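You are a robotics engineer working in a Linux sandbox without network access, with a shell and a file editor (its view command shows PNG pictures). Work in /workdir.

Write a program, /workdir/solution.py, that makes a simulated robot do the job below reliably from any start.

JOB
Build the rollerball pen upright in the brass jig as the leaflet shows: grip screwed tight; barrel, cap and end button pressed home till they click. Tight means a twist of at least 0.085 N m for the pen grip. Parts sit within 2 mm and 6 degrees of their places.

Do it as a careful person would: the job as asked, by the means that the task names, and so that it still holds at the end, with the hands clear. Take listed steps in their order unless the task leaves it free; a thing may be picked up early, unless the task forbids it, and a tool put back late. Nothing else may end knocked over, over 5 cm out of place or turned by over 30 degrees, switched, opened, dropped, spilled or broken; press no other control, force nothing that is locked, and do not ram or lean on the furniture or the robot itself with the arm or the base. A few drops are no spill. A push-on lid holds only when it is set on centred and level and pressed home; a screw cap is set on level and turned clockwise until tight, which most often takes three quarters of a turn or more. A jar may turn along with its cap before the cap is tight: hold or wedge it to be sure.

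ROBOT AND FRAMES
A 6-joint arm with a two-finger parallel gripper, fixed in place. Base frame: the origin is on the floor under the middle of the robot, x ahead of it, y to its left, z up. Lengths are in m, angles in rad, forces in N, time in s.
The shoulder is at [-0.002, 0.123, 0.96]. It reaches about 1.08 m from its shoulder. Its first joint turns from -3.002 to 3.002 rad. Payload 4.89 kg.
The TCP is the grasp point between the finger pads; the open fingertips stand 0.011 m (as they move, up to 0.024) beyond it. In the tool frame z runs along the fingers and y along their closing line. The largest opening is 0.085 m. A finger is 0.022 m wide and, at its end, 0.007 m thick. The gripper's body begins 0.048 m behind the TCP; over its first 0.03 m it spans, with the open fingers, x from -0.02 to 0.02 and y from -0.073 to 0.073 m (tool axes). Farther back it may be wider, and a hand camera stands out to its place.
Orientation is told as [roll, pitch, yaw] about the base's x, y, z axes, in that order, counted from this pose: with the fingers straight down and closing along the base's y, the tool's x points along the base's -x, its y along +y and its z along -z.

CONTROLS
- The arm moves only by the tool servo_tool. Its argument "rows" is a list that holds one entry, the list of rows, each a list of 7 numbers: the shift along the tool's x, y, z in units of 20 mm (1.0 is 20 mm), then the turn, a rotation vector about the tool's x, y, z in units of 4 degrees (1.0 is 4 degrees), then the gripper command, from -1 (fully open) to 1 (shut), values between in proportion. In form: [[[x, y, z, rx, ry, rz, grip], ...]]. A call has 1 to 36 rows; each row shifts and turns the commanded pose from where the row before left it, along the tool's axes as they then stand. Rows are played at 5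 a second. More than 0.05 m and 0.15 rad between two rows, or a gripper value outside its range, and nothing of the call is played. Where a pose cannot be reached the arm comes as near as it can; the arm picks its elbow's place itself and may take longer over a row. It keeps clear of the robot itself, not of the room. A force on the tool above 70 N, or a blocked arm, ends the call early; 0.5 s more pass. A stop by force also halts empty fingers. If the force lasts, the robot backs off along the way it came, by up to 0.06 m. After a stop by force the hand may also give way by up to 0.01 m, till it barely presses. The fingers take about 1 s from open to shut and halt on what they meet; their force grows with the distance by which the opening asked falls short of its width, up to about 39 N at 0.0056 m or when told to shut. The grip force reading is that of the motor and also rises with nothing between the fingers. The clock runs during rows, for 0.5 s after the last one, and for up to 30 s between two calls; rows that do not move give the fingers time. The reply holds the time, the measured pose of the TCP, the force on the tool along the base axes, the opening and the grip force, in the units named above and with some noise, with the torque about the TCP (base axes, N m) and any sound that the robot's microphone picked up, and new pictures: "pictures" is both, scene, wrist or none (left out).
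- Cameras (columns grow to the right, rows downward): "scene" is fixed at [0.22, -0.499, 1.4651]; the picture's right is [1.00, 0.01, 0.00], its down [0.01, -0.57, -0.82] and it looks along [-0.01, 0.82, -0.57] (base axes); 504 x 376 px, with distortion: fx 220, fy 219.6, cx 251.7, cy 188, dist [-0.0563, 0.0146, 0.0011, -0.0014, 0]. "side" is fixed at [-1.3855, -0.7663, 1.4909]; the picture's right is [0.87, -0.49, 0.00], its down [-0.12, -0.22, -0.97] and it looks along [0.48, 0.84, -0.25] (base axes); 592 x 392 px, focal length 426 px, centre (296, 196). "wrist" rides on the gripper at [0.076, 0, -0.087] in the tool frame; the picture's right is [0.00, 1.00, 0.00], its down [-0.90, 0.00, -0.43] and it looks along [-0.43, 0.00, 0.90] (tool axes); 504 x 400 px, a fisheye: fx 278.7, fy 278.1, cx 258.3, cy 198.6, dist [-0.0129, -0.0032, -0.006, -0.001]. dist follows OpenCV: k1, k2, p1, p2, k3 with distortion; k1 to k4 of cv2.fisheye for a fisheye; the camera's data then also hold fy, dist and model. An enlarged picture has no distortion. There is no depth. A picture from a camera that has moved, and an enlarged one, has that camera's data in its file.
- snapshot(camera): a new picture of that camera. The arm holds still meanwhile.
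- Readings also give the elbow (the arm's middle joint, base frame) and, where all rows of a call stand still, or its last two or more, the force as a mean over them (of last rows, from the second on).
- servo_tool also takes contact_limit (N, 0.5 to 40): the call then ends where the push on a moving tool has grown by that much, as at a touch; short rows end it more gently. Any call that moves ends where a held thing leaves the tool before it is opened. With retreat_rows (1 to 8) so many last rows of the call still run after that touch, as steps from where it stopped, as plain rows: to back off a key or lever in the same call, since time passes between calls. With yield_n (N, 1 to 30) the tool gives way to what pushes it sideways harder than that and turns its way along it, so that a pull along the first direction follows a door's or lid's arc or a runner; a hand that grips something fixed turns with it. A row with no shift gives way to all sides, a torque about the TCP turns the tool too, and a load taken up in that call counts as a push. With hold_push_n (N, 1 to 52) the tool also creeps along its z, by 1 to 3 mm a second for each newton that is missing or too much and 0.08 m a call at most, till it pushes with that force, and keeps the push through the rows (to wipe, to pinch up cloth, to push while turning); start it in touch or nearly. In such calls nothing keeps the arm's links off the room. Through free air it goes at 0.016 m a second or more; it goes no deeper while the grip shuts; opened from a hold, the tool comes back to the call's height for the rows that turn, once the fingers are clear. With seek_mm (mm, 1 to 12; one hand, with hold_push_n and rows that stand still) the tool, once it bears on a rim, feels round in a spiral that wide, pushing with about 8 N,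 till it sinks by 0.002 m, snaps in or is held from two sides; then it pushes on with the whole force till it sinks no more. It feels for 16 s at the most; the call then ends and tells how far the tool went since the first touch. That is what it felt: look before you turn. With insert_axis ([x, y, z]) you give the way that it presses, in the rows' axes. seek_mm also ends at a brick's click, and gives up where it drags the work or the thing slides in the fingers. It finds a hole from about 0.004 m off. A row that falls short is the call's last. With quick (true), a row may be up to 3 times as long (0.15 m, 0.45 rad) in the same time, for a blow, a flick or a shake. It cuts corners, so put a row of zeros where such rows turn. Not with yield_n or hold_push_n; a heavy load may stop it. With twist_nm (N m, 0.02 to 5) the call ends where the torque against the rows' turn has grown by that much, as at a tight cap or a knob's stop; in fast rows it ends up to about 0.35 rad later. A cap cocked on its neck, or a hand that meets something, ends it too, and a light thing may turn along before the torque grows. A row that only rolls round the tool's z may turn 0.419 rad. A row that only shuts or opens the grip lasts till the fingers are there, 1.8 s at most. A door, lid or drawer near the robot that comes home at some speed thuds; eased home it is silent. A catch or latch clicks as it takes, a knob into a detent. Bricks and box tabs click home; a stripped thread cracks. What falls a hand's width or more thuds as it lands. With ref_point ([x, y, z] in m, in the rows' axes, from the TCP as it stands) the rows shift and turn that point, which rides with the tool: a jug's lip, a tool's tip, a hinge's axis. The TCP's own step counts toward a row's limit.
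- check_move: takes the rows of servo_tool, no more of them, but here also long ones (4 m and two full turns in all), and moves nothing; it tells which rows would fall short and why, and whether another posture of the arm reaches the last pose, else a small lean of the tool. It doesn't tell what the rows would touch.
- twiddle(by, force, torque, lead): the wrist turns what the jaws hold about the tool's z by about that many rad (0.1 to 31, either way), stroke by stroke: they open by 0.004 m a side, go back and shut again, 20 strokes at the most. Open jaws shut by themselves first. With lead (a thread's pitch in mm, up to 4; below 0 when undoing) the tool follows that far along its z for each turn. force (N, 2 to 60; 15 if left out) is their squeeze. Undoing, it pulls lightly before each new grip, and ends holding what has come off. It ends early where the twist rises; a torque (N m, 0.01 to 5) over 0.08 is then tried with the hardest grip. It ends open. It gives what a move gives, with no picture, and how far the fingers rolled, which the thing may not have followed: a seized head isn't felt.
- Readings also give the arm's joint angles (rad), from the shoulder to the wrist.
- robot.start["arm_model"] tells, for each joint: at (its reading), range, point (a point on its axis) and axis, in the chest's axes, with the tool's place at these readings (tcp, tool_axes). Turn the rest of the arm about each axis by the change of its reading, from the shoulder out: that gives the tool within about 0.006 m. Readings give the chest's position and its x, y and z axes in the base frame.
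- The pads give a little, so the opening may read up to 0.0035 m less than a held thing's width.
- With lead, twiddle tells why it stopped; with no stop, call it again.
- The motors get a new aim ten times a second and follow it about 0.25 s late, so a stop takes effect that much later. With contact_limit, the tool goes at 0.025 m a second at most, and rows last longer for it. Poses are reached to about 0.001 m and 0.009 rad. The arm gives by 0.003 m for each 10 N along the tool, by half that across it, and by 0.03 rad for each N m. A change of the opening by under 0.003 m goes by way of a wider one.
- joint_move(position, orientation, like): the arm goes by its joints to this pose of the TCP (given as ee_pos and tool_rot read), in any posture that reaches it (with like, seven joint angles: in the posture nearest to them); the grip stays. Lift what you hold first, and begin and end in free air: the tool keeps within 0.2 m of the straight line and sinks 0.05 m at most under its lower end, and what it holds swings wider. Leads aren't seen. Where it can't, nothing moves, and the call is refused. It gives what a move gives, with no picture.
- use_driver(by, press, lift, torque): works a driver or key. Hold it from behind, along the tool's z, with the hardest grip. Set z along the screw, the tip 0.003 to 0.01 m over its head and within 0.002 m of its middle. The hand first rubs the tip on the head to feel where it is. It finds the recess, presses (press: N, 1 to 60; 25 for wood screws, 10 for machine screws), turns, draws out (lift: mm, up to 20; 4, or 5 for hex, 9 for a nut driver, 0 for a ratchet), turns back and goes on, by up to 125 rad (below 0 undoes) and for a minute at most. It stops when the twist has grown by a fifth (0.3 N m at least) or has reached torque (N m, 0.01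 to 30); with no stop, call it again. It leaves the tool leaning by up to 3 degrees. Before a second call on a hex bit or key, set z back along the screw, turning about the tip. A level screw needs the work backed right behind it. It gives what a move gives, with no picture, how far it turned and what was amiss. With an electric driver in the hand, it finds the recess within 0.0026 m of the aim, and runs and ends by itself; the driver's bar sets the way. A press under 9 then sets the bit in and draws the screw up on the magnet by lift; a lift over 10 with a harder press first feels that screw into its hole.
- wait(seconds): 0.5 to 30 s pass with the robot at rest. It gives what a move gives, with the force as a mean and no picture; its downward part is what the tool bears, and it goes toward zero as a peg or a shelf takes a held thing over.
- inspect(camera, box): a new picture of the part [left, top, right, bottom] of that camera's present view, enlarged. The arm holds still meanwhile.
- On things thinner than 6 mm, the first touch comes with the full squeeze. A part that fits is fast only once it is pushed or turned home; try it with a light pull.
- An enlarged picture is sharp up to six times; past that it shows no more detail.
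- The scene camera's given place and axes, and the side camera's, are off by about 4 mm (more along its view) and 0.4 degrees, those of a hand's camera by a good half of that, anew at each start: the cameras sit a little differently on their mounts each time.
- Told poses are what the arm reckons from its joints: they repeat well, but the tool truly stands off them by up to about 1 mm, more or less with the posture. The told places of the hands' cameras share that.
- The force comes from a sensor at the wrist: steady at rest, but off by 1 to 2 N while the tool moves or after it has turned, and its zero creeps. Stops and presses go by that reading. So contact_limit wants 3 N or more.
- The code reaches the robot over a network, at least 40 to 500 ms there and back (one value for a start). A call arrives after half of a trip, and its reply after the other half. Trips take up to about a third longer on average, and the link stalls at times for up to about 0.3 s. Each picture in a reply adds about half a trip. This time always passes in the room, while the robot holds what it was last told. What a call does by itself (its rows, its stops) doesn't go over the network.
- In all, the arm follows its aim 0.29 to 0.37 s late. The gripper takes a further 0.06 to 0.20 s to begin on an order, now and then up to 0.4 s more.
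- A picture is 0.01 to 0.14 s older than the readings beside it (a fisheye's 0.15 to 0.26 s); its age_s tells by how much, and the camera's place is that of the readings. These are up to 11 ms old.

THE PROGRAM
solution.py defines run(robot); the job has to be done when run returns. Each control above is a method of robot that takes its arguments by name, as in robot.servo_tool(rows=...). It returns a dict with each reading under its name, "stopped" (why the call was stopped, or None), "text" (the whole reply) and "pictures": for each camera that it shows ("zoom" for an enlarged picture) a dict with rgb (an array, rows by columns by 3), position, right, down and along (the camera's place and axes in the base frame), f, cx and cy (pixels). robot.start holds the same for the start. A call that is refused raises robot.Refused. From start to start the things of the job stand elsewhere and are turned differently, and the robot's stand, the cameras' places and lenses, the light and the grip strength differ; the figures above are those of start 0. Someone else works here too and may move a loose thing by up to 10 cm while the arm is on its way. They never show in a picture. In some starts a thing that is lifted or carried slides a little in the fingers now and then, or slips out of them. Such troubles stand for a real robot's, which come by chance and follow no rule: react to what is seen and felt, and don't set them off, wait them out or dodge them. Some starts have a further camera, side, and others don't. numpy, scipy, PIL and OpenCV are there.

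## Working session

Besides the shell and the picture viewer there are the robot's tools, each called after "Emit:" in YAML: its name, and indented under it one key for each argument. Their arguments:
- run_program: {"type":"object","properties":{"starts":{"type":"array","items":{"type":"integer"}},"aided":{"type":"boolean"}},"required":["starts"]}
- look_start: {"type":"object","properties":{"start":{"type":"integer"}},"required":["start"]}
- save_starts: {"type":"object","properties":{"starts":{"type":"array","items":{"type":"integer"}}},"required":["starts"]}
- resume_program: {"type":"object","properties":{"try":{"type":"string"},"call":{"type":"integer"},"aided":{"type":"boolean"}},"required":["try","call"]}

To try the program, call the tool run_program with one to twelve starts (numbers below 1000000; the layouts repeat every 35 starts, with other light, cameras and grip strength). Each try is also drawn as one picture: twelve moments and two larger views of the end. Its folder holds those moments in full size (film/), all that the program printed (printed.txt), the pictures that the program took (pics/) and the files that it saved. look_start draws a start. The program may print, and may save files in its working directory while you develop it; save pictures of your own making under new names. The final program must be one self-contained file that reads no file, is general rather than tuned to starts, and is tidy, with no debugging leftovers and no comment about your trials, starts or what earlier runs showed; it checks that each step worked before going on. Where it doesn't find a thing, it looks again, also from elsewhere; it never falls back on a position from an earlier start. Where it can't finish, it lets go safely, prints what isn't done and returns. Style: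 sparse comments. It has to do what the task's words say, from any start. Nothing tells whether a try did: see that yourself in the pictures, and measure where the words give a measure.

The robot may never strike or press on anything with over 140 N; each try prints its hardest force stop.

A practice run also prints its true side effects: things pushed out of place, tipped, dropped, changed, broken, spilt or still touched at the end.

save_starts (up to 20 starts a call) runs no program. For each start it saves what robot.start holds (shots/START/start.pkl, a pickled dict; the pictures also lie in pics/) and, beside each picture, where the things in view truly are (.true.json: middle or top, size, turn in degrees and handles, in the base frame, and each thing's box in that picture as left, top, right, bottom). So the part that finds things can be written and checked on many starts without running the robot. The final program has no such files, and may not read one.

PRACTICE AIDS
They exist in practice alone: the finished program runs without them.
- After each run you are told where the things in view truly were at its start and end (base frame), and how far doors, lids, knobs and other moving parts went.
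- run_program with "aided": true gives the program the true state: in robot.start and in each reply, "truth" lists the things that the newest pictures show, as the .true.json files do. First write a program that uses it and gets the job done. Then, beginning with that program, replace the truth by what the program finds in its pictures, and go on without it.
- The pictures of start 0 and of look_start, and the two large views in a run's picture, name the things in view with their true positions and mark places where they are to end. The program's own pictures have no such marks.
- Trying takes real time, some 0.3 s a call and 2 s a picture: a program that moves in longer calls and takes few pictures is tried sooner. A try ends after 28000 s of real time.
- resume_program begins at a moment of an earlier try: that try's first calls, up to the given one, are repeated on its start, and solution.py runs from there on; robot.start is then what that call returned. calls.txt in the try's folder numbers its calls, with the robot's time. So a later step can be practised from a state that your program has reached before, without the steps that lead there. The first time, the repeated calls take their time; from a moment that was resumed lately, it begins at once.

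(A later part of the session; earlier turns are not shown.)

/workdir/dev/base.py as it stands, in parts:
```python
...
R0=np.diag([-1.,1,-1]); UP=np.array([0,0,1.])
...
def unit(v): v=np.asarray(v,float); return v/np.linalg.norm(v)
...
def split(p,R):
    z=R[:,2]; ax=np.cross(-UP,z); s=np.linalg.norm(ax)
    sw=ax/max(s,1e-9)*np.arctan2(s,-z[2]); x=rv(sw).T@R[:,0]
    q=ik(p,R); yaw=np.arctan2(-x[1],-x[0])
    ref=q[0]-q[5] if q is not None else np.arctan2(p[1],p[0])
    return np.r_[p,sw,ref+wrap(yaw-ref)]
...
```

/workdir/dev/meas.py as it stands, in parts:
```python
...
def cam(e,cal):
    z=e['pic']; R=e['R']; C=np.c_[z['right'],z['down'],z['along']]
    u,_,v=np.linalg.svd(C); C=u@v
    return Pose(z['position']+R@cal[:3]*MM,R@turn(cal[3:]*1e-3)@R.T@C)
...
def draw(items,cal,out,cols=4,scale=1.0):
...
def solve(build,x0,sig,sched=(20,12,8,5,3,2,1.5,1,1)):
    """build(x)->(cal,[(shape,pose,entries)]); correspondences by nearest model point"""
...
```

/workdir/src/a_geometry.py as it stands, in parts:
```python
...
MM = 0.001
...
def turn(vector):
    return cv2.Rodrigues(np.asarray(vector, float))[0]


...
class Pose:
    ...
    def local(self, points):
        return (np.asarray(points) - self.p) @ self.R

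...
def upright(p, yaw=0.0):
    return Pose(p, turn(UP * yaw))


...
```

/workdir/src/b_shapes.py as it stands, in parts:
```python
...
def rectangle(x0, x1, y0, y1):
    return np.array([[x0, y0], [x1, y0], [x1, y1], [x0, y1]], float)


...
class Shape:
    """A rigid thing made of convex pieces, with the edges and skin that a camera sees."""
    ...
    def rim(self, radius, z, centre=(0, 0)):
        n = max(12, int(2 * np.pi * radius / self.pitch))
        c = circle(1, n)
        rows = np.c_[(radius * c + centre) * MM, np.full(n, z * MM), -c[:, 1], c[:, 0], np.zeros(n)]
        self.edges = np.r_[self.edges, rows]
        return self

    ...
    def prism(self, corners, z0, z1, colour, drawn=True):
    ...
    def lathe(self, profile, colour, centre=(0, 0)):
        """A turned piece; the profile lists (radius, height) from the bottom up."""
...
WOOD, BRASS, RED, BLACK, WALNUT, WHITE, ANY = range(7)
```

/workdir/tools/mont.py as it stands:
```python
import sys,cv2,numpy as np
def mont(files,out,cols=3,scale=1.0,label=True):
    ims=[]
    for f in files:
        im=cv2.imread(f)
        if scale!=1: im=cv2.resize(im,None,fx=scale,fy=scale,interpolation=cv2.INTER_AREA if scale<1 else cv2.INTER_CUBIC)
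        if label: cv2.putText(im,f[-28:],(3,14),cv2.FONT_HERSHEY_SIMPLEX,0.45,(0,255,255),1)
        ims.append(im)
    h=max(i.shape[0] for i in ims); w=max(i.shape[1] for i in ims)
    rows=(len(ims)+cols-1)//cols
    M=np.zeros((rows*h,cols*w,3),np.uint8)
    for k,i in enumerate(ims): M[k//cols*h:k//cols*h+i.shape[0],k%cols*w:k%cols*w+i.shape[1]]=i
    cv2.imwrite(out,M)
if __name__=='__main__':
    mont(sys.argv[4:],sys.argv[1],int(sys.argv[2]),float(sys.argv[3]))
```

View /workdir/start0/pics/000_wrist.png

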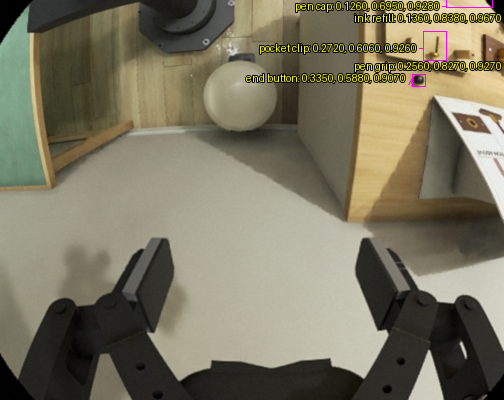

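```bash
cd /workdir; cat dev/e10.py; echo ------; cat dev/e9.py; echo -----; cat tmp/m2.py; cat runs/017_start3/say.txt; ls runs/017_start3 runs/017_start3/pics; ls shots/3 shots/3/pics; python3 -c "
import json;print(json.dumps(json.load(open('shots/3/pics/'+__import__('os').listdir('shots/3/pics')[0].split('.')[0]+'.true.json')))[:3000])"
```

```text
def run(robot):
    A=Arm(robot); A.g=1-2*0.03/0.085; A.play(zrows(A,0.06,0.015))
    ih=pick(A,np.array([617.13,255.15,912.2])*mm,0.034,rad(76),0.5,0.034,deep=0.012,lift=0.13,tag='cap')
    hover(A,ih,J+[0,0,0.104],rad(-20),0.5,gap=0.04,tag='cap')
    press(A,0.02,4,0.002); A.zoom(J+[0,0,0.115],0.03,'in')
    for k in range(5):
        r=press(A,0.007,10)
        if 'heard' in r['text']: break
    let(A,0.034,0.05); A.zoom(J+[0,0,0.135],0.035,'done'); say(A.truth['pen cap'])
    P=np.array([0.456,0.271,0.925]); A.grip(0.085)
    for y,t in ((0,0),(1.2,0),(2.2,0),(-1.2,0.3),(0.6,0.5),(-2.2,0)):
        p,R=view(A,P,y,t,0.16); q,Q=A.cmd
        A.path([(np.r_[q[:2],1.13],Q),(np.r_[p[:2],1.13],R),(p,R)],hold=2); A.zoom(P,0.028,'clip')
    A.save()
------
def run(robot):
    A=Arm(robot); p,R=A.pose()
    A.move(p+[0,0,0.06],R)
    sc=robot.start['pictures']['scene']; sp=sc['position']; d=unit(np.r_[sc['along'][:2],0]); c=sp+d*0.45; c[2]=sp[2]-0.16; yaw=np.arctan2(d[1],d[0])
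    say(sp,c)
    for dd in (0,-1.57,-3.14):
        y=yaw+dd
        A.move(c,down(y)); sidezoom(A,c+[0,0,0.05],0.13,'hand')
        A.grip(0.03); sidezoom(A,c+[0,0,0.01],0.06,'hand'); A.grip(0.085)
    A.save()
-----
exec(open('dev/meas.py').read())
D=pickle.load(open('runs/007_start3/log.pkl','rb')); L=D['log']
E=lambda t:[e for e in L if e['tag']==t]
cal=np.array([-1.07,-0.1,-0.76,1.75,0.45,1.64])
allit=[]
def go(name,mk,p0,dims,dsig,es,yaw=0,ysig=0,tilt=0,sched=(14,10,8,5,3,2,1.5,1,1)):
    def build(x): return cal,[(mk(*x[6:]),Pose(x[:3]*MM,turn(np.r_[x[4:6],0]*np.pi/180)@turn(UP*np.radians(x[3]))),es)]
    x=solve(build,[*p0,yaw,0,0,*dims],[2,2,1.0,ysig,tilt,tilt,*dsig],sched); print(name,x); allit.extend(build(x)[1])
def cap(r,h,rb,b0,b1,rs,hs):
    return Shape().lathe([(r,0),(r,h)],RED).lathe([(rb,b0),(rb,b1)],BRASS).lathe([(rs,h),(rs,hs-.7),(rs-.7,hs)],BRASS).rim(r,0).rim(r,h).rim(rb,b0).rim(rb,b1).rim(rs,h).rim(rs-.7,hs)
go('cap',cap,(618,255,912.3),(8.5,48,9,1.5,4.5,2.5,57),(1,2,1,1,1,.5,1),E('cap')+E('jig'))
def button(r,h1,r2,h2,r3,h3): return Shape().lathe([(r,0),(r,h1),(r2,h2),(r3,h3),(.1,14)],BLACK).rim(r,0)
go('button',button,(486,46,900.3),(8,10,7,12.3,4.5,13.6),(1,1,.5,.5,.5,.3),E('button'))
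def grip(r,rw,hw,r2,h,rt,ht,rh): return Shape().lathe([(r,0),(rw,hw),(r2,h)],BLACK).lathe([(r2,h),(rt,ht)],BRASS).rim(r,0).rim(r2,h).rim(rt,ht).rim(rh,ht)
go('grip',grip,(380,201,918.3),(7,6.5,11,7,20,3,30,1.7),(1,1,2,1,2,1,1,.5),E('grip'))
def ring(r,ri,h,c): return Shape().lathe([(r,0),(r,h-c),(r-c,h)],BRASS).rim(r,0).rim(r,h-c).rim(ri,h).rim(r-c,h)
go('ring',ring,(728,445,938.3),(9,5.5,4,.5),(.5,.5,.5,.3),E('ring')+E('refill')[1:])
def refill(r,h1,rt,h2,h3,re,h): return Shape().lathe([(r,0),(r,h1),(rt,h2),(rt,h3),(re,h)],ANY).rim(re,h)
go('refill',refill,(671,425,906.3),(3,107,1.25,110,120,.4,123),(.5,3,.5,3,2,.2,1),E('refill')+E('block'),tilt=.3)
def barrel(af,h,rt,c,rb,ht): return Shape().prism(hexagon(af),0,h,RED).lathe([(rt,h),(rt,ht-c),(rt-c,ht)],BRASS).rim(rt,h).rim(rt-c,ht).rim(rb,ht)
go('barrel',barrel,(784,466,906.3),(14,88,5,.7,3.4,98),(.5,2,.5,.3,.5,1),E('barrel')+E('block'),-160,3,.3)
allit=[(s,p,es[:2]) for s,p,es in allit]
draw(allit,cal,'tmp/m.png',4,0.9)
err [-0.1 -0.9 -0.4] [0.01 0.26 0.17] None [-0.3, -1.3, -3.0] t 247.2
err [ 0.5 -0.6 -0.3] [0.01 0.26 0.17] None [-0.3, -0.9, -2.8] t 249.0
  d [-0.5  0.6  0.3]
err [ 0.2 -0.6  0.2] [0.01 0.26 0.23] None [-0.3, -1.3, -3.1] t 250.4
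settled 1 [-0.2 -0.1  0.2]
ee_pos: [0.6155, 0.2494, 0.9569] | contact_force: [-0.9, -1.1, -3.2] | mean force: [-0.65, -1.39, -3.25] | grip_width: 0.0177
err [ 0.3 -0.2  0.4] [0.15 0.13 0.06] None [0.9, -2.3, 0.0] t 261.2
err [-0.1 -0.4  0.6] [0.15 0.13 0.06] None [0.7, -2.1, -0.6] t 262.8
  d [ 0.2  0.3 -0.6]
err [ 0.3 -0.2  0.3] [0.13 0.2  0.03] None [1.1, -2.4, -0.5] t 264.2
  d [-0.3 -0.1 -0.3]
err [-0.2 -0.4  0.6] [0.13 0.2  0.03] None [0.7, -1.8, -0.2] t 265.6
  d [ 0.5  0.2 -0.6]
err [0.4 0.2 0.8] [0.13 0.07 0.06] None [1.1, -2.3, -0.3] t 267.0
  d [-0.6 -0.6 -0.8]
err [-0.5 -0.2  0.8] [0.13 0.07 0.06] None [0.9, -1.6, -0.3] t 268.4
settled 3 [-1.  -0.5  0.8]
press 0.02 4 ee_pos: [0.6195, 0.2889, 1.0697] | contact_force: [0.7, -0.8, 2.1] | grip_width: 0.0177
press 0.007 10 ee_pos: [0.6195, 0.2889, 1.0619] | contact_force: [1.8, -1.2, 0.9] | grip_width: 0.0177
press 0.007 10 ee_pos: [0.6196, 0.2889, 1.055] | contact_force: [1.6, -1.2, 0.9] | grip_width: 0.0177
press 0.007 10 ee_pos: [0.6194, 0.2887, 1.05] | contact_force: [1.5, -1.3, 6.0] | grip_width: 0.0177
press 0.007 10 ee_pos: [0.6195, 0.2887, 1.0489] | contact_force: [0.7, -0.6, 1.1] | grip_width: 0.0177 | heard: snap | stopped in row 7: CONTACT
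ee_pos: [0.6187, 0.2887, 1.0489] | contact_force: [0.1, -0.7, -0.4] | mean force: [0.31, -0.39, -0.2] | grip_width: 0.0344
{'name': 'pen cap', 'centre': [0.625, 0.287, 1.033], 'size': [0.018, 0.018, 0.057], 'yaw': -135.0, 'tilt': 0, 'foot_top_z': [1.004, 1.061]}
err [-1.3 -0.4  1. ] [ 0.11  0.63 -0.  ] None [0.3, 1.8, -0.4] t 291.3
err [-1.4  0.2  1.2] [0.19 0.48 0.23] None [1.3, 2.0, -3.0] t 296.8
err [-1.  -0.4  1.5] [ 0.06  0.4  -0.06] None [1.7, 1.7, -4.0] t 301.8
err [-1.  -0.   1.4] [-0.08  0.67  0.26] None [0.3, 0.4, 1.1] t 311.7
err [-1.3 -0.5  1.2] [0.1  0.48 0.42] None [0.2, 0.0, -1.8] t 318.1
err [-0.6 -0.3  2. ] [-0.09  0.56  0.34] None [-1.3, 1.8, 2.0] t 326.0
runs/017_start3:
calls.txt
film
film.png
log.pkl
pics
printed.txt
say.txt
solution.py

runs/017_start3/pics:
113_zoom.json
113_zoom.png
114_wrist.json
114_wrist.png
122_zoom.json
122_zoom.png
129_zoom.json
129_zoom.png
132_zoom.json
132_zoom.png
139_zoom.json
139_zoom.png
143_zoom.json
143_zoom.png
145_zoom.json
145_zoom.png
147_zoom.json
147_zoom.png
151_zoom.json
151_zoom.png
153_zoom.json
153_zoom.png
155_zoom.json
155_zoom.png
shots/3:
pics
start.pkl

shots/3/pics:
000_scene.json
000_scene.png
000_scene.true.json
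000_side.json
000_side.png
000_side.true.json
000_wrist.json
000_wrist.png
000_wrist.true.json
{"time_s": 0.0, "things": [{"name": "ink refill", "centre": [0.671, 0.425, 0.967], "size": [0.006, 0.006, 0.123], "yaw": -160.0, "tilt": 0, "foot_top_z": [0.906, 1.029], "box": [497, 203, 530, 235]}, {"name": "trim ring", "centre": [0.728, 0.445, 0.94], "size": [0.018, 0.018, 0.004], "yaw": -160.0, "tilt": 0, "foot_top_z": [0.938, 0.942], "box": [496, 227, 503, 236]}, {"name": "pocket clip", "centre": [0.456, 0.271, 0.925], "size": [0.02, 0.018, 0.038], "yaw": 64.0, "tilt": 87, "foot_top_z": [0.912, 0.938], "box": [459, 74, 481, 102]}, {"name": "pen barrel", "centre": [0.784, 0.466, 0.955], "size": [0.014, 0.016, 0.098], "yaw": -160.0, "tilt": 0, "foot_top_z": [0.906, 1.004], "box": [486, 242, 515, 275]}, {"name": "pen grip", "centre": [0.38, 0.201, 0.933], "size": [0.014, 0.014, 0.03], "yaw": 109.0, "tilt": 0, "foot_top_z": [0.918, 0.948], "box": [432, 21, 455, 41]}, {"name": "pen cap", "centre": [0.618, 0.255, 0.94], "size": [0.018, 0.018, 0.057], "yaw": -39.0, "tilt": 0, "foot_top_z": [0.912, 0.969], "box": [441, 170, 465, 190]}, {"name": "end button", "centre": [0.486, 0.046, 0.907], "size": [0.016, 0.016, 0.014], "yaw": 137.0, "tilt": 0, "foot_top_z": [0.9, 0.914], "box": [336, 76, 349, 89]}, {"name": "leaflet", "centre": [0.8, 0.196, 1.033], "size": [0.42, 0.193, 0.265], "yaw": -143.0, "tilt": 0, "foot_top_z": [0.9, 1.165], "box": [288, 141, 477, 439]}]}
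```

```bash
cd /workdir; python3 tools/mont.py tmp/m.png 3 1.0 runs/017_start3/pics/14[3-7]_zoom.png runs/017_start3/pics/15*_zoom.png
```

```text
(no output)
```

View /workdir/tmp/m.png

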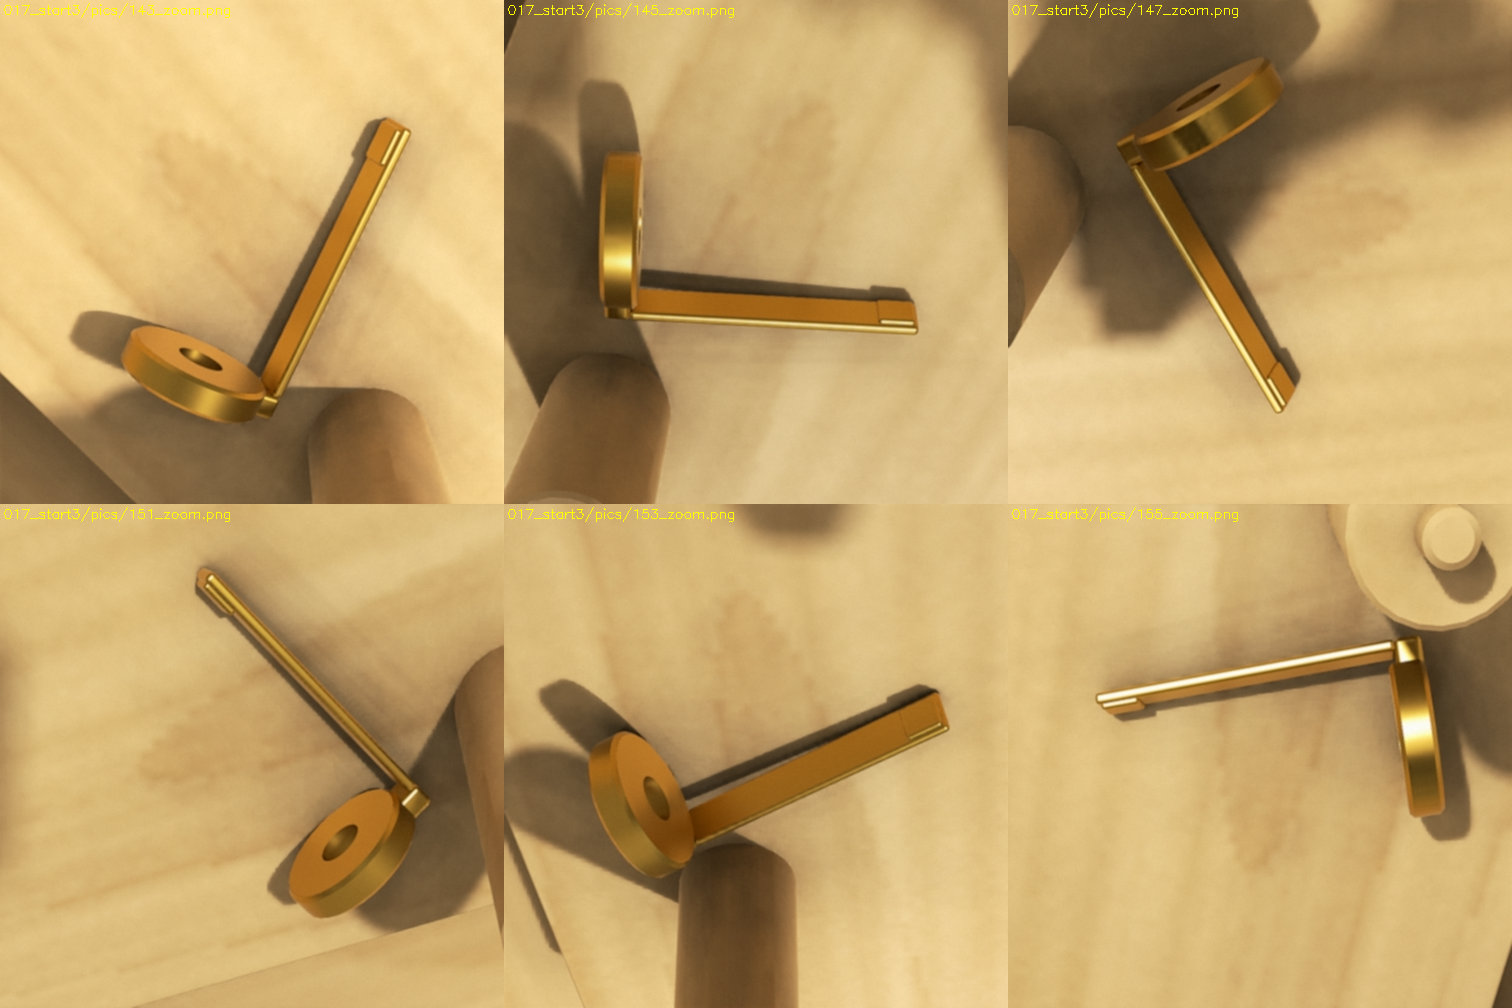

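```bash
cd /workdir; cat > tmp/m3.py <<'EOF'
exec(open('dev/meas.py').read())
D=pickle.load(open('runs/017_start3/log.pkl','rb')); L=D['log']
es=[e for e in L if e['tag']=='clip']
cal=np.array([-1.07,-0.1,-0.76,1.75,0.45,1.64])
def ray(e,uv):
    c=cam(e,cal); z=e['pic']; d=c.R@np.r_[(np.array(uv)-[z['cx'],z['cy']])/z['f'],1]; return c.p,unit(d)
def tri(obs):
    A=np.zeros((3,3)); b=np.zeros(3)
    for i,uv in obs:
        p,d=ray(es[i],uv); M=np.eye(3)-np.outer(d,d); A+=M; b+=M@p
    return np.linalg.solve(A,b)
hole=tri([(0,(200,358)),(2,(1198-1008,97)),(3,(340,842-504)),(4,(657-504,798-504))])
tip=tri([(0,(408,132)),(1,(917-504,331)),(2,(1281-1008,410)),(3,(209,571-504)),(4,(948-504,729-504)),(5,(1098-1008,697-504))])
root=tri([(0,(277,397)),(1,(633-504,317)),(2,(1136-1008,166)),(3,(411,790-504)),(5,(1393-1008,647-504))])
print(hole*1e3,tip*1e3,root*1e3,np.linalg.norm(tip-root)*1e3)
z=unit(root-tip); x=root-hole; x=unit(x-z*(x@z)); R0=np.c_[x,np.cross(z,x),z]
def clip(r,h,rh,c,a0,a1,aw,al,b0,bl,bz0,bz1,bx):
    s=Shape(.6).lathe([(r-c,0),(r,c),(r,h-c),(r-c,h)],BRASS).rim(r,c).rim(r,h-c).rim(rh,0).rim(rh,h)
    s.prism(rectangle(a0,a1,-aw,aw),-al+bl,bz0,BRASS).prism(rectangle(b0,a1,-aw,aw),-al,-al+bl,BRASS).prism(rectangle(r-.5,bx,-aw,aw),bz0,bz1,BRASS)
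    return s
def build(x): return cal,[(clip(*x[6:]),Pose(hole+x[:3]*MM,R0@turn(np.radians(x[3:6]))),es)]
x=solve(build,[0,0,0,0,0,-10,8.8,4,2.6,.5,9.6,10.8,2.5,34,9,4,.6,3.2,11],[1,1,1,3,3,10,.5,.5,.3,.2,.5,.5,.5,1,.5,.5,.5,.5,.5],(14,10,8,6,5,4,3,2,2,1.5,1,1))
print(x); P=build(x)[1][0][1]; print(P.p*1e3,P.R)
draw(build(x)[1],cal,'tmp/m.png',3,1.2)
EOF
python3 tmp/m3.py
```

```text
[469.93 263.92 924.19] [442.39 288.47 922.6 ] [473.57 273.55 924.95] 34.64970837428363
support 0.55 rms 0.79
[ -1.46   0.52   1.69   0.95  -0.04 -25.14   8.55   4.18   2.64   0.1    9.72  10.6    2.43  34.11   9.34   4.58   1.14   3.4   10.98]
[468.47 264.45 925.88] [[ 0.42  0.11  0.9 ]
 [ 0.84  0.34 -0.43]
 [-0.35  0.94  0.05]]
```

View /workdir/tmp/m.png

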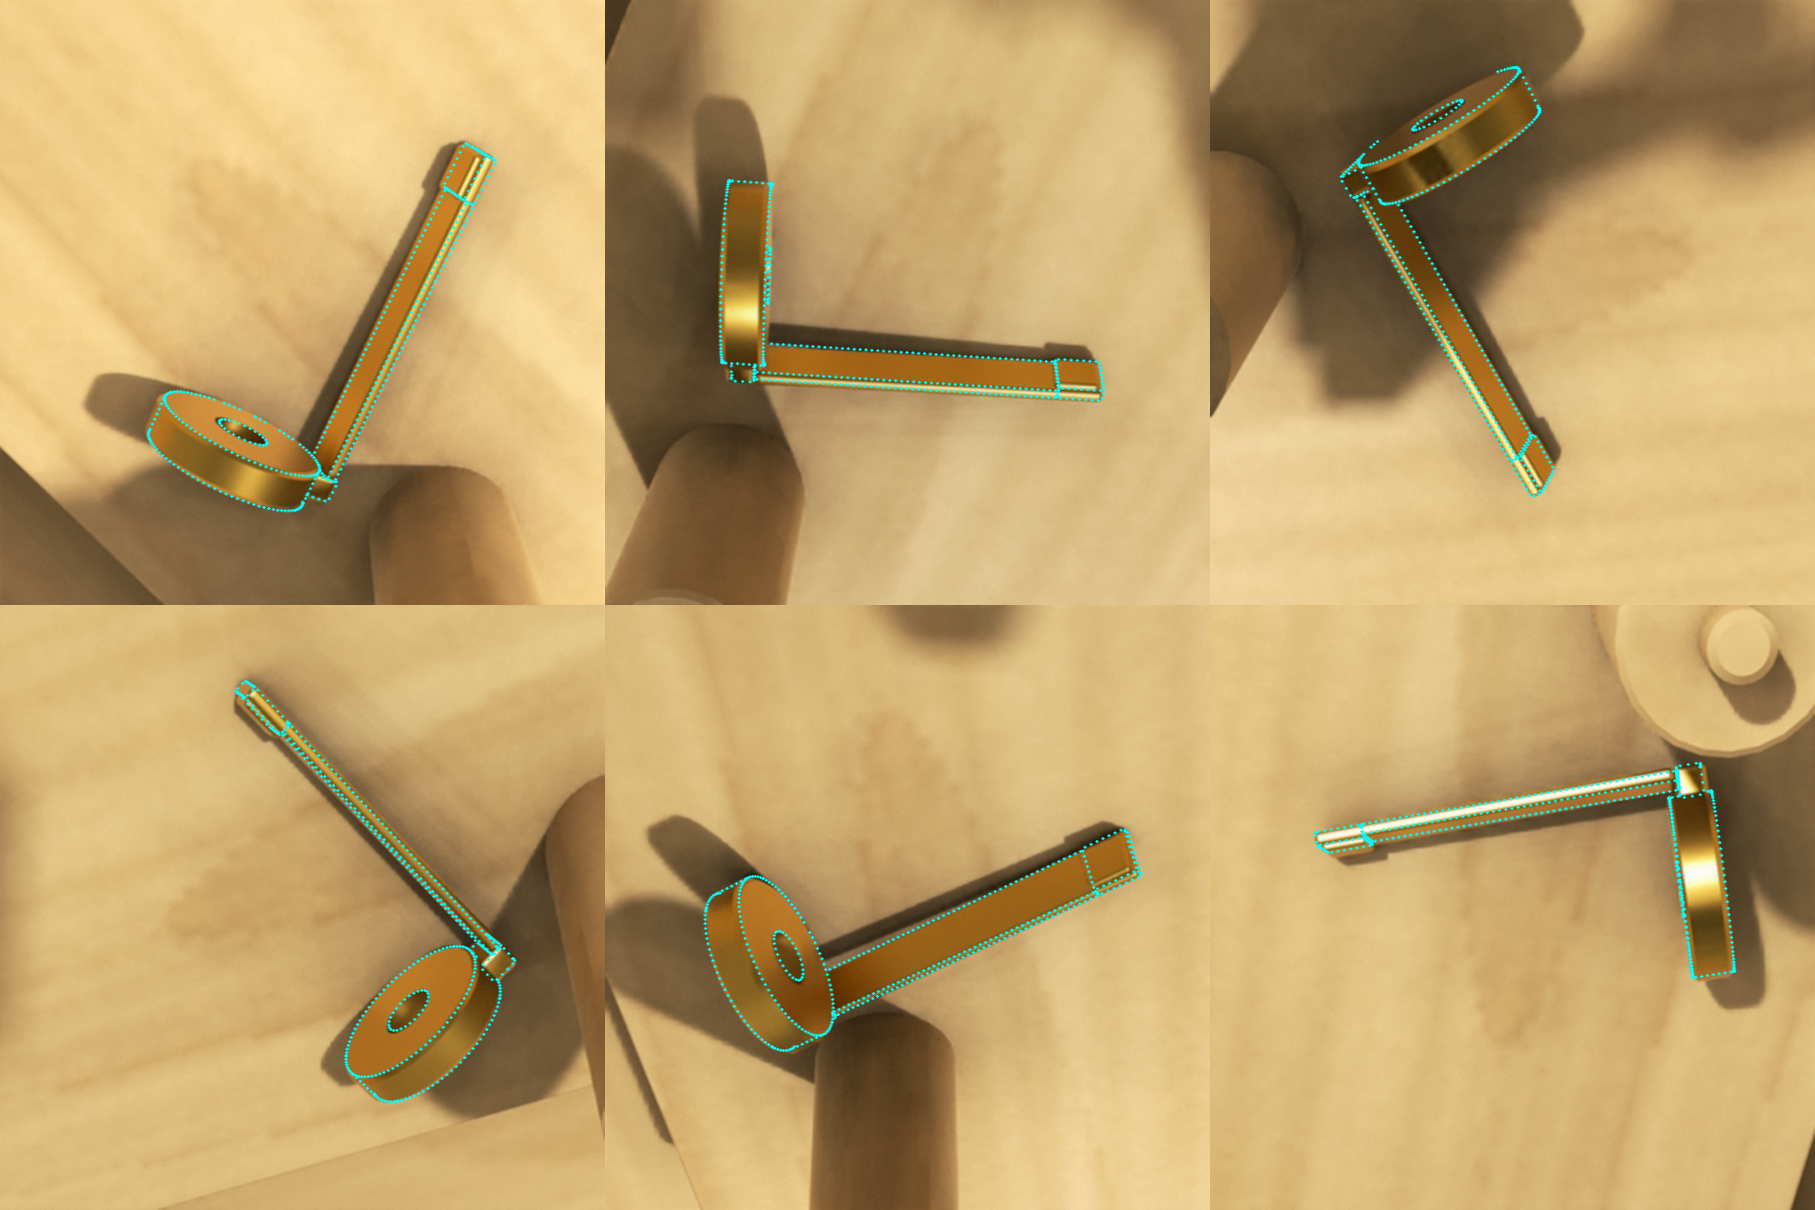

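```bash
cd /workdir; cat >> tmp/m3.py <<'EOF'
for roll in (-25,-35,-42):
    x2=x.copy(); x2[5]=roll; x2[2]=2.5; x2[6:]=[8.7,4,2.7,.4,9.6,10.6,2.5,34,9.2,4.5,.8,3.2,10.8]
    x2=solve(build,x2,[1,1,1,3,3,10,.3,.3,.3,.05,.5,.5,.5,1,.5,.5,.5,.5,.5],(6,5,4,4,3,3,3,2,2,2,2,1.5,1.5,1.5,1,1,1))
    print(x2); P=build(x2)[1][0][1]; print(P.p*1e3,P.R)
draw(build(x2)[1],cal,'tmp/m.png',3,1.2)
EOF
python3 tmp/m3.py
```

```text
[469.93 263.92 924.19] [442.39 288.47 922.6 ] [473.57 273.55 924.95] 34.64970837428363
support 0.55 rms 0.79
[ -1.46   0.52   1.69   0.95  -0.04 -25.14   8.55   4.18   2.64   0.1    9.72  10.6    2.43  34.11   9.34   4.58   1.14   3.4   10.98]
[468.47 264.45 925.88] [[ 0.42  0.11  0.9 ]
 [ 0.84  0.34 -0.43]
 [-0.35  0.94  0.05]]
support 0.64 rms 0.65
[ -1.52   0.47   1.99   1.39   0.66 -26.48   8.82   3.98   2.81   0.47   9.9   10.87   2.4   33.99   9.74   4.62   1.28   3.52  10.86]
[468.42 264.39 926.18] [[ 0.41  0.12  0.9 ]
 [ 0.83  0.36 -0.42]
 [-0.37  0.93  0.04]]
support 0.5 rms 0.8
[ -1.54   0.52   2.18   0.83  -0.41 -34.48   8.75   4.09   2.81   0.41   9.46   9.97   3.45  34.27   9.36   4.73   1.12   3.38  10.58]
[468.39 264.44 926.38] [[ 0.41  0.18  0.9 ]
 [ 0.77  0.47 -0.44]
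 [-0.5   0.87  0.06]]
support 0.55 rms 0.71
[ -1.54   0.45   2.05   1.45   0.4  -33.64   8.78   4.     2.81   0.47   9.61   9.95   3.44  33.57   9.22   4.3    1.24   3.5   10.58]
[468.4  264.37 926.24] [[ 0.39  0.18  0.9 ]
 [ 0.78  0.45 -0.43]
 [-0.49  0.87  0.04]]
```

View /workdir/tmp/m.png

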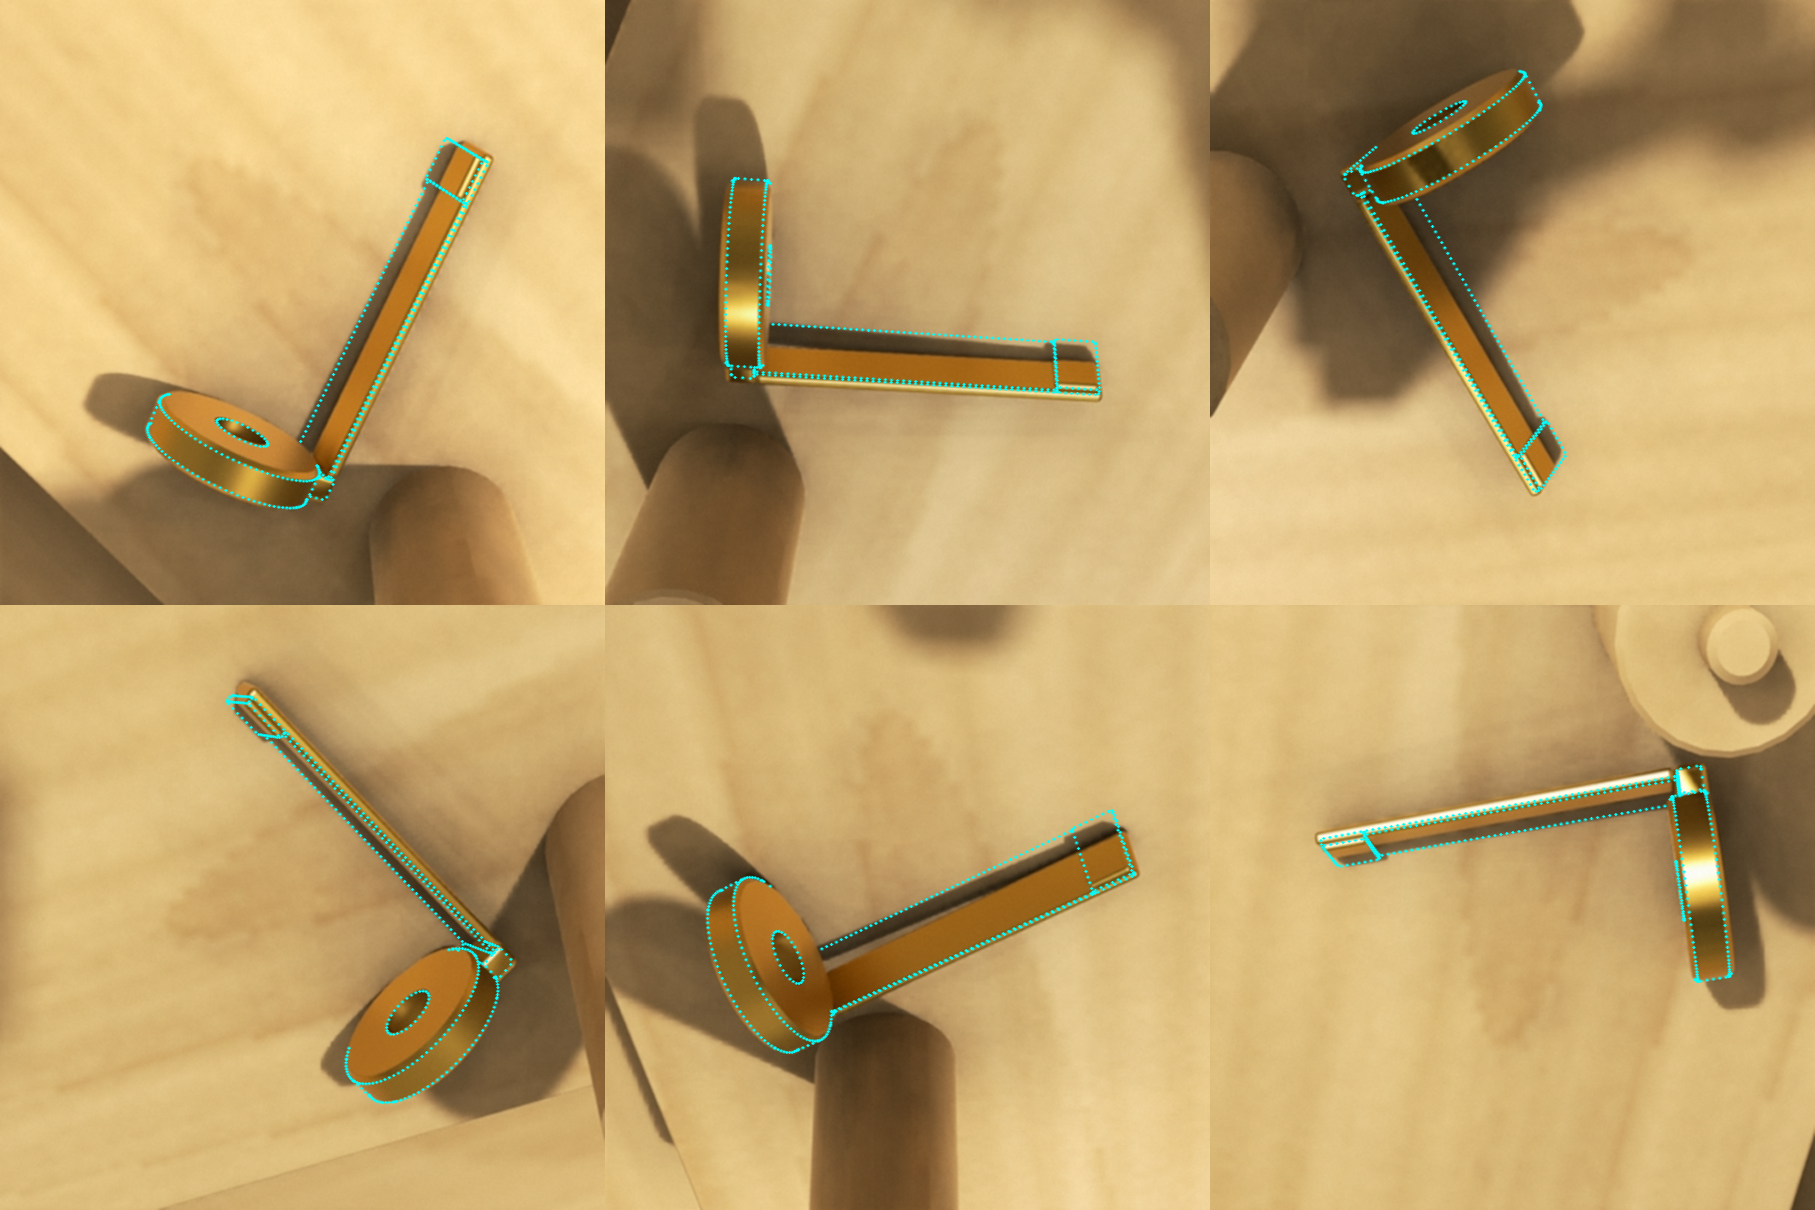

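```bash
cd /workdir
python3 - <<'EOF'
import pickle,cv2,numpy as np
D=pickle.load(open('runs/007_start3/log.pkl','rb'))
print([e['tag'] for e in D['log']]); print(D['truth'].get('peg board'),D['truth'].get('parts block'),D['truth'].keys())
ims=[e['pic']['rgb'][...,::-1] for e in D['log'] if e['tag'] in('board','block')]
print([i.shape for i in ims])
M=np.zeros((504*2,504*3,3),np.uint8)
for k,i in enumerate(ims[:6]): M[k//3*504:k//3*504+i.shape[0],k%3*504:k%3*504+i.shape[1]]=i[:504]
cv2.imwrite('tmp/m.png',M)
EOF
```

```text
['hand', 'hand', 'fing', 'hand', 'fing', 'hand', 'fing', 'hand', 'hand', 'hand', 'hand', 'jig', 'jig', 'jig', 'jig', 'cap', 'cap', 'button', 'button', 'grip', 'grip', 'ring', 'ring', 'refill', 'refill', 'barrel', 'barrel', 'block', 'block', 'board', 'board']
{'name': 'peg board', 'centre': [0.425, 0.275, 0.934], 'size': [0.18, 0.12, 0.069], 'yaw': -138.0, 'tilt': 0, 'foot_top_z': [0.9, 0.969]} None dict_keys(['ink refill', 'trim ring', 'pocket clip', 'pen barrel', 'pen grip', 'pen cap', 'end button', 'leaflet', 'peg board', 'pen parts block', 'top drawer', 'second drawer', 'stamp case lid', 'star stamp', 'house stamp'])
[(504, 504, 3), (504, 504, 3), (504, 504, 3), (504, 504, 3)]
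```

View /workdir/tmp/m.png

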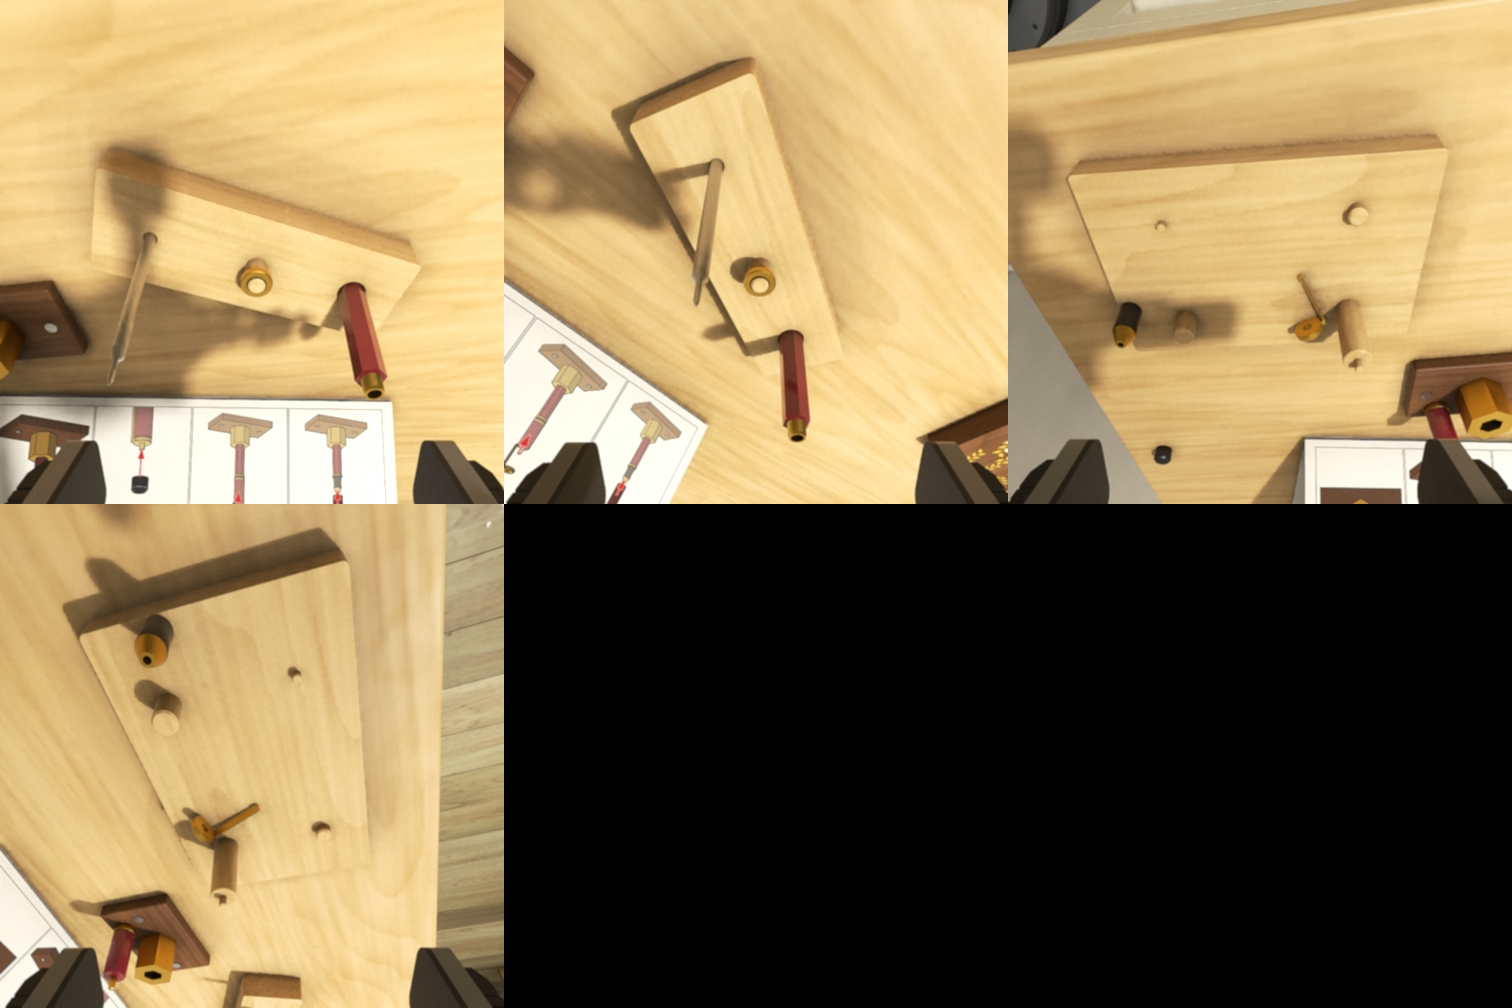

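```bash
cd /workdir; cat > tmp/m4.py <<'EOF'
exec(open('dev/meas.py').read())
D=pickle.load(open('runs/007_start3/log.pkl','rb')); L=D['log']
es=[e for e in L if e['tag']=='board']; eb=[e for e in L if e['tag']=='block']
ec=[e for e in pickle.load(open('runs/017_start3/log.pkl','rb'))['log'] if e['tag']=='clip']
cal=np.array([-1.07,-0.1,-0.76,1.75,0.45,1.64])
def ray(e,uv):
    c=cam(e,cal); z=e['pic']; d=c.R@np.r_[(np.array(uv)-[z['cx'],z['cy']])/z['f'],1]; return c.p,unit(d)
def tri(es,obs):
    A=np.zeros((3,3)); b=np.zeros(3)
    for i,uv in enumerate(obs):
        p,d=ray(es[i],uv); M=np.eye(3)-np.outer(d,d); A+=M; b+=M@p
    return np.linalg.solve(A,b)
B=upright([.425,.275,.9003],np.radians(-138))
for o in [((1161,227),(294,675)),((1358,215),(323,832)),((1185,332),(165,722)),((1356,357),(223,896)),((1357,367),(222,903))]:
    print(B.local(tri(es,[(o[0][0]-1008,o[0][1]),(o[1][0],o[1][1]-504)]))*1e3)
def board(*d):
    s=Shape(1.0).prism(rectangle(-90,90,-60,60),0,18,WOOD)
    for k in range(4):
        x,y,r,h=d[4*k:4*k+4]; s.lathe([(r,18),(r,h)],WOOD,(x,y)).rim(r,h,(x,y)).rim(r,18,(x,y))
    r,h2=d[16:]; s.lathe([(r,h),(r,h2)],WOOD,(x,y)).rim(r,h2,(x,y))
    return s
def build(x): return cal,[(board(*x[4:]),upright(x[:3]*MM,np.radians(x[3])),es+ec)]
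x=solve(build,[425,275,900.3,-138, 45,-30,2.5,24, -45,-30,5,26, 45,30,6,34, -45,30,8,58, 2.4,69],[1,1,.5,.5]+[2,2,1,3]*4+[.5,1],(10,6,4,3,2,2,1.5,1,1))
print(x[:4],x[4:20].reshape(4,4),x[20:])
draw([(build(x)[1][0][0],build(x)[1][0][1],es+ec[:1]+ec[5:])],cal,'tmp/m.png',2,1.5)
EOF
python3 tmp/m4.py
```

```text
[ 50.9  -31.62  19.  ]
[-50.3  -33.01  20.78]
[48.89 32.04 31.29]
[-50.13  30.47  60.48]
[-49.55  30.86  66.88]
support 0.36 rms 0.56
[ 424.4   275.55  899.47 -137.74] [[ 46.38 -30.52   2.74  23.84]
 [-47.23 -29.67   4.14  19.01]
 [ 49.71  31.69   6.05  35.49]
 [-44.52  30.97   7.64  57.76]] [ 2.31 69.49]
```

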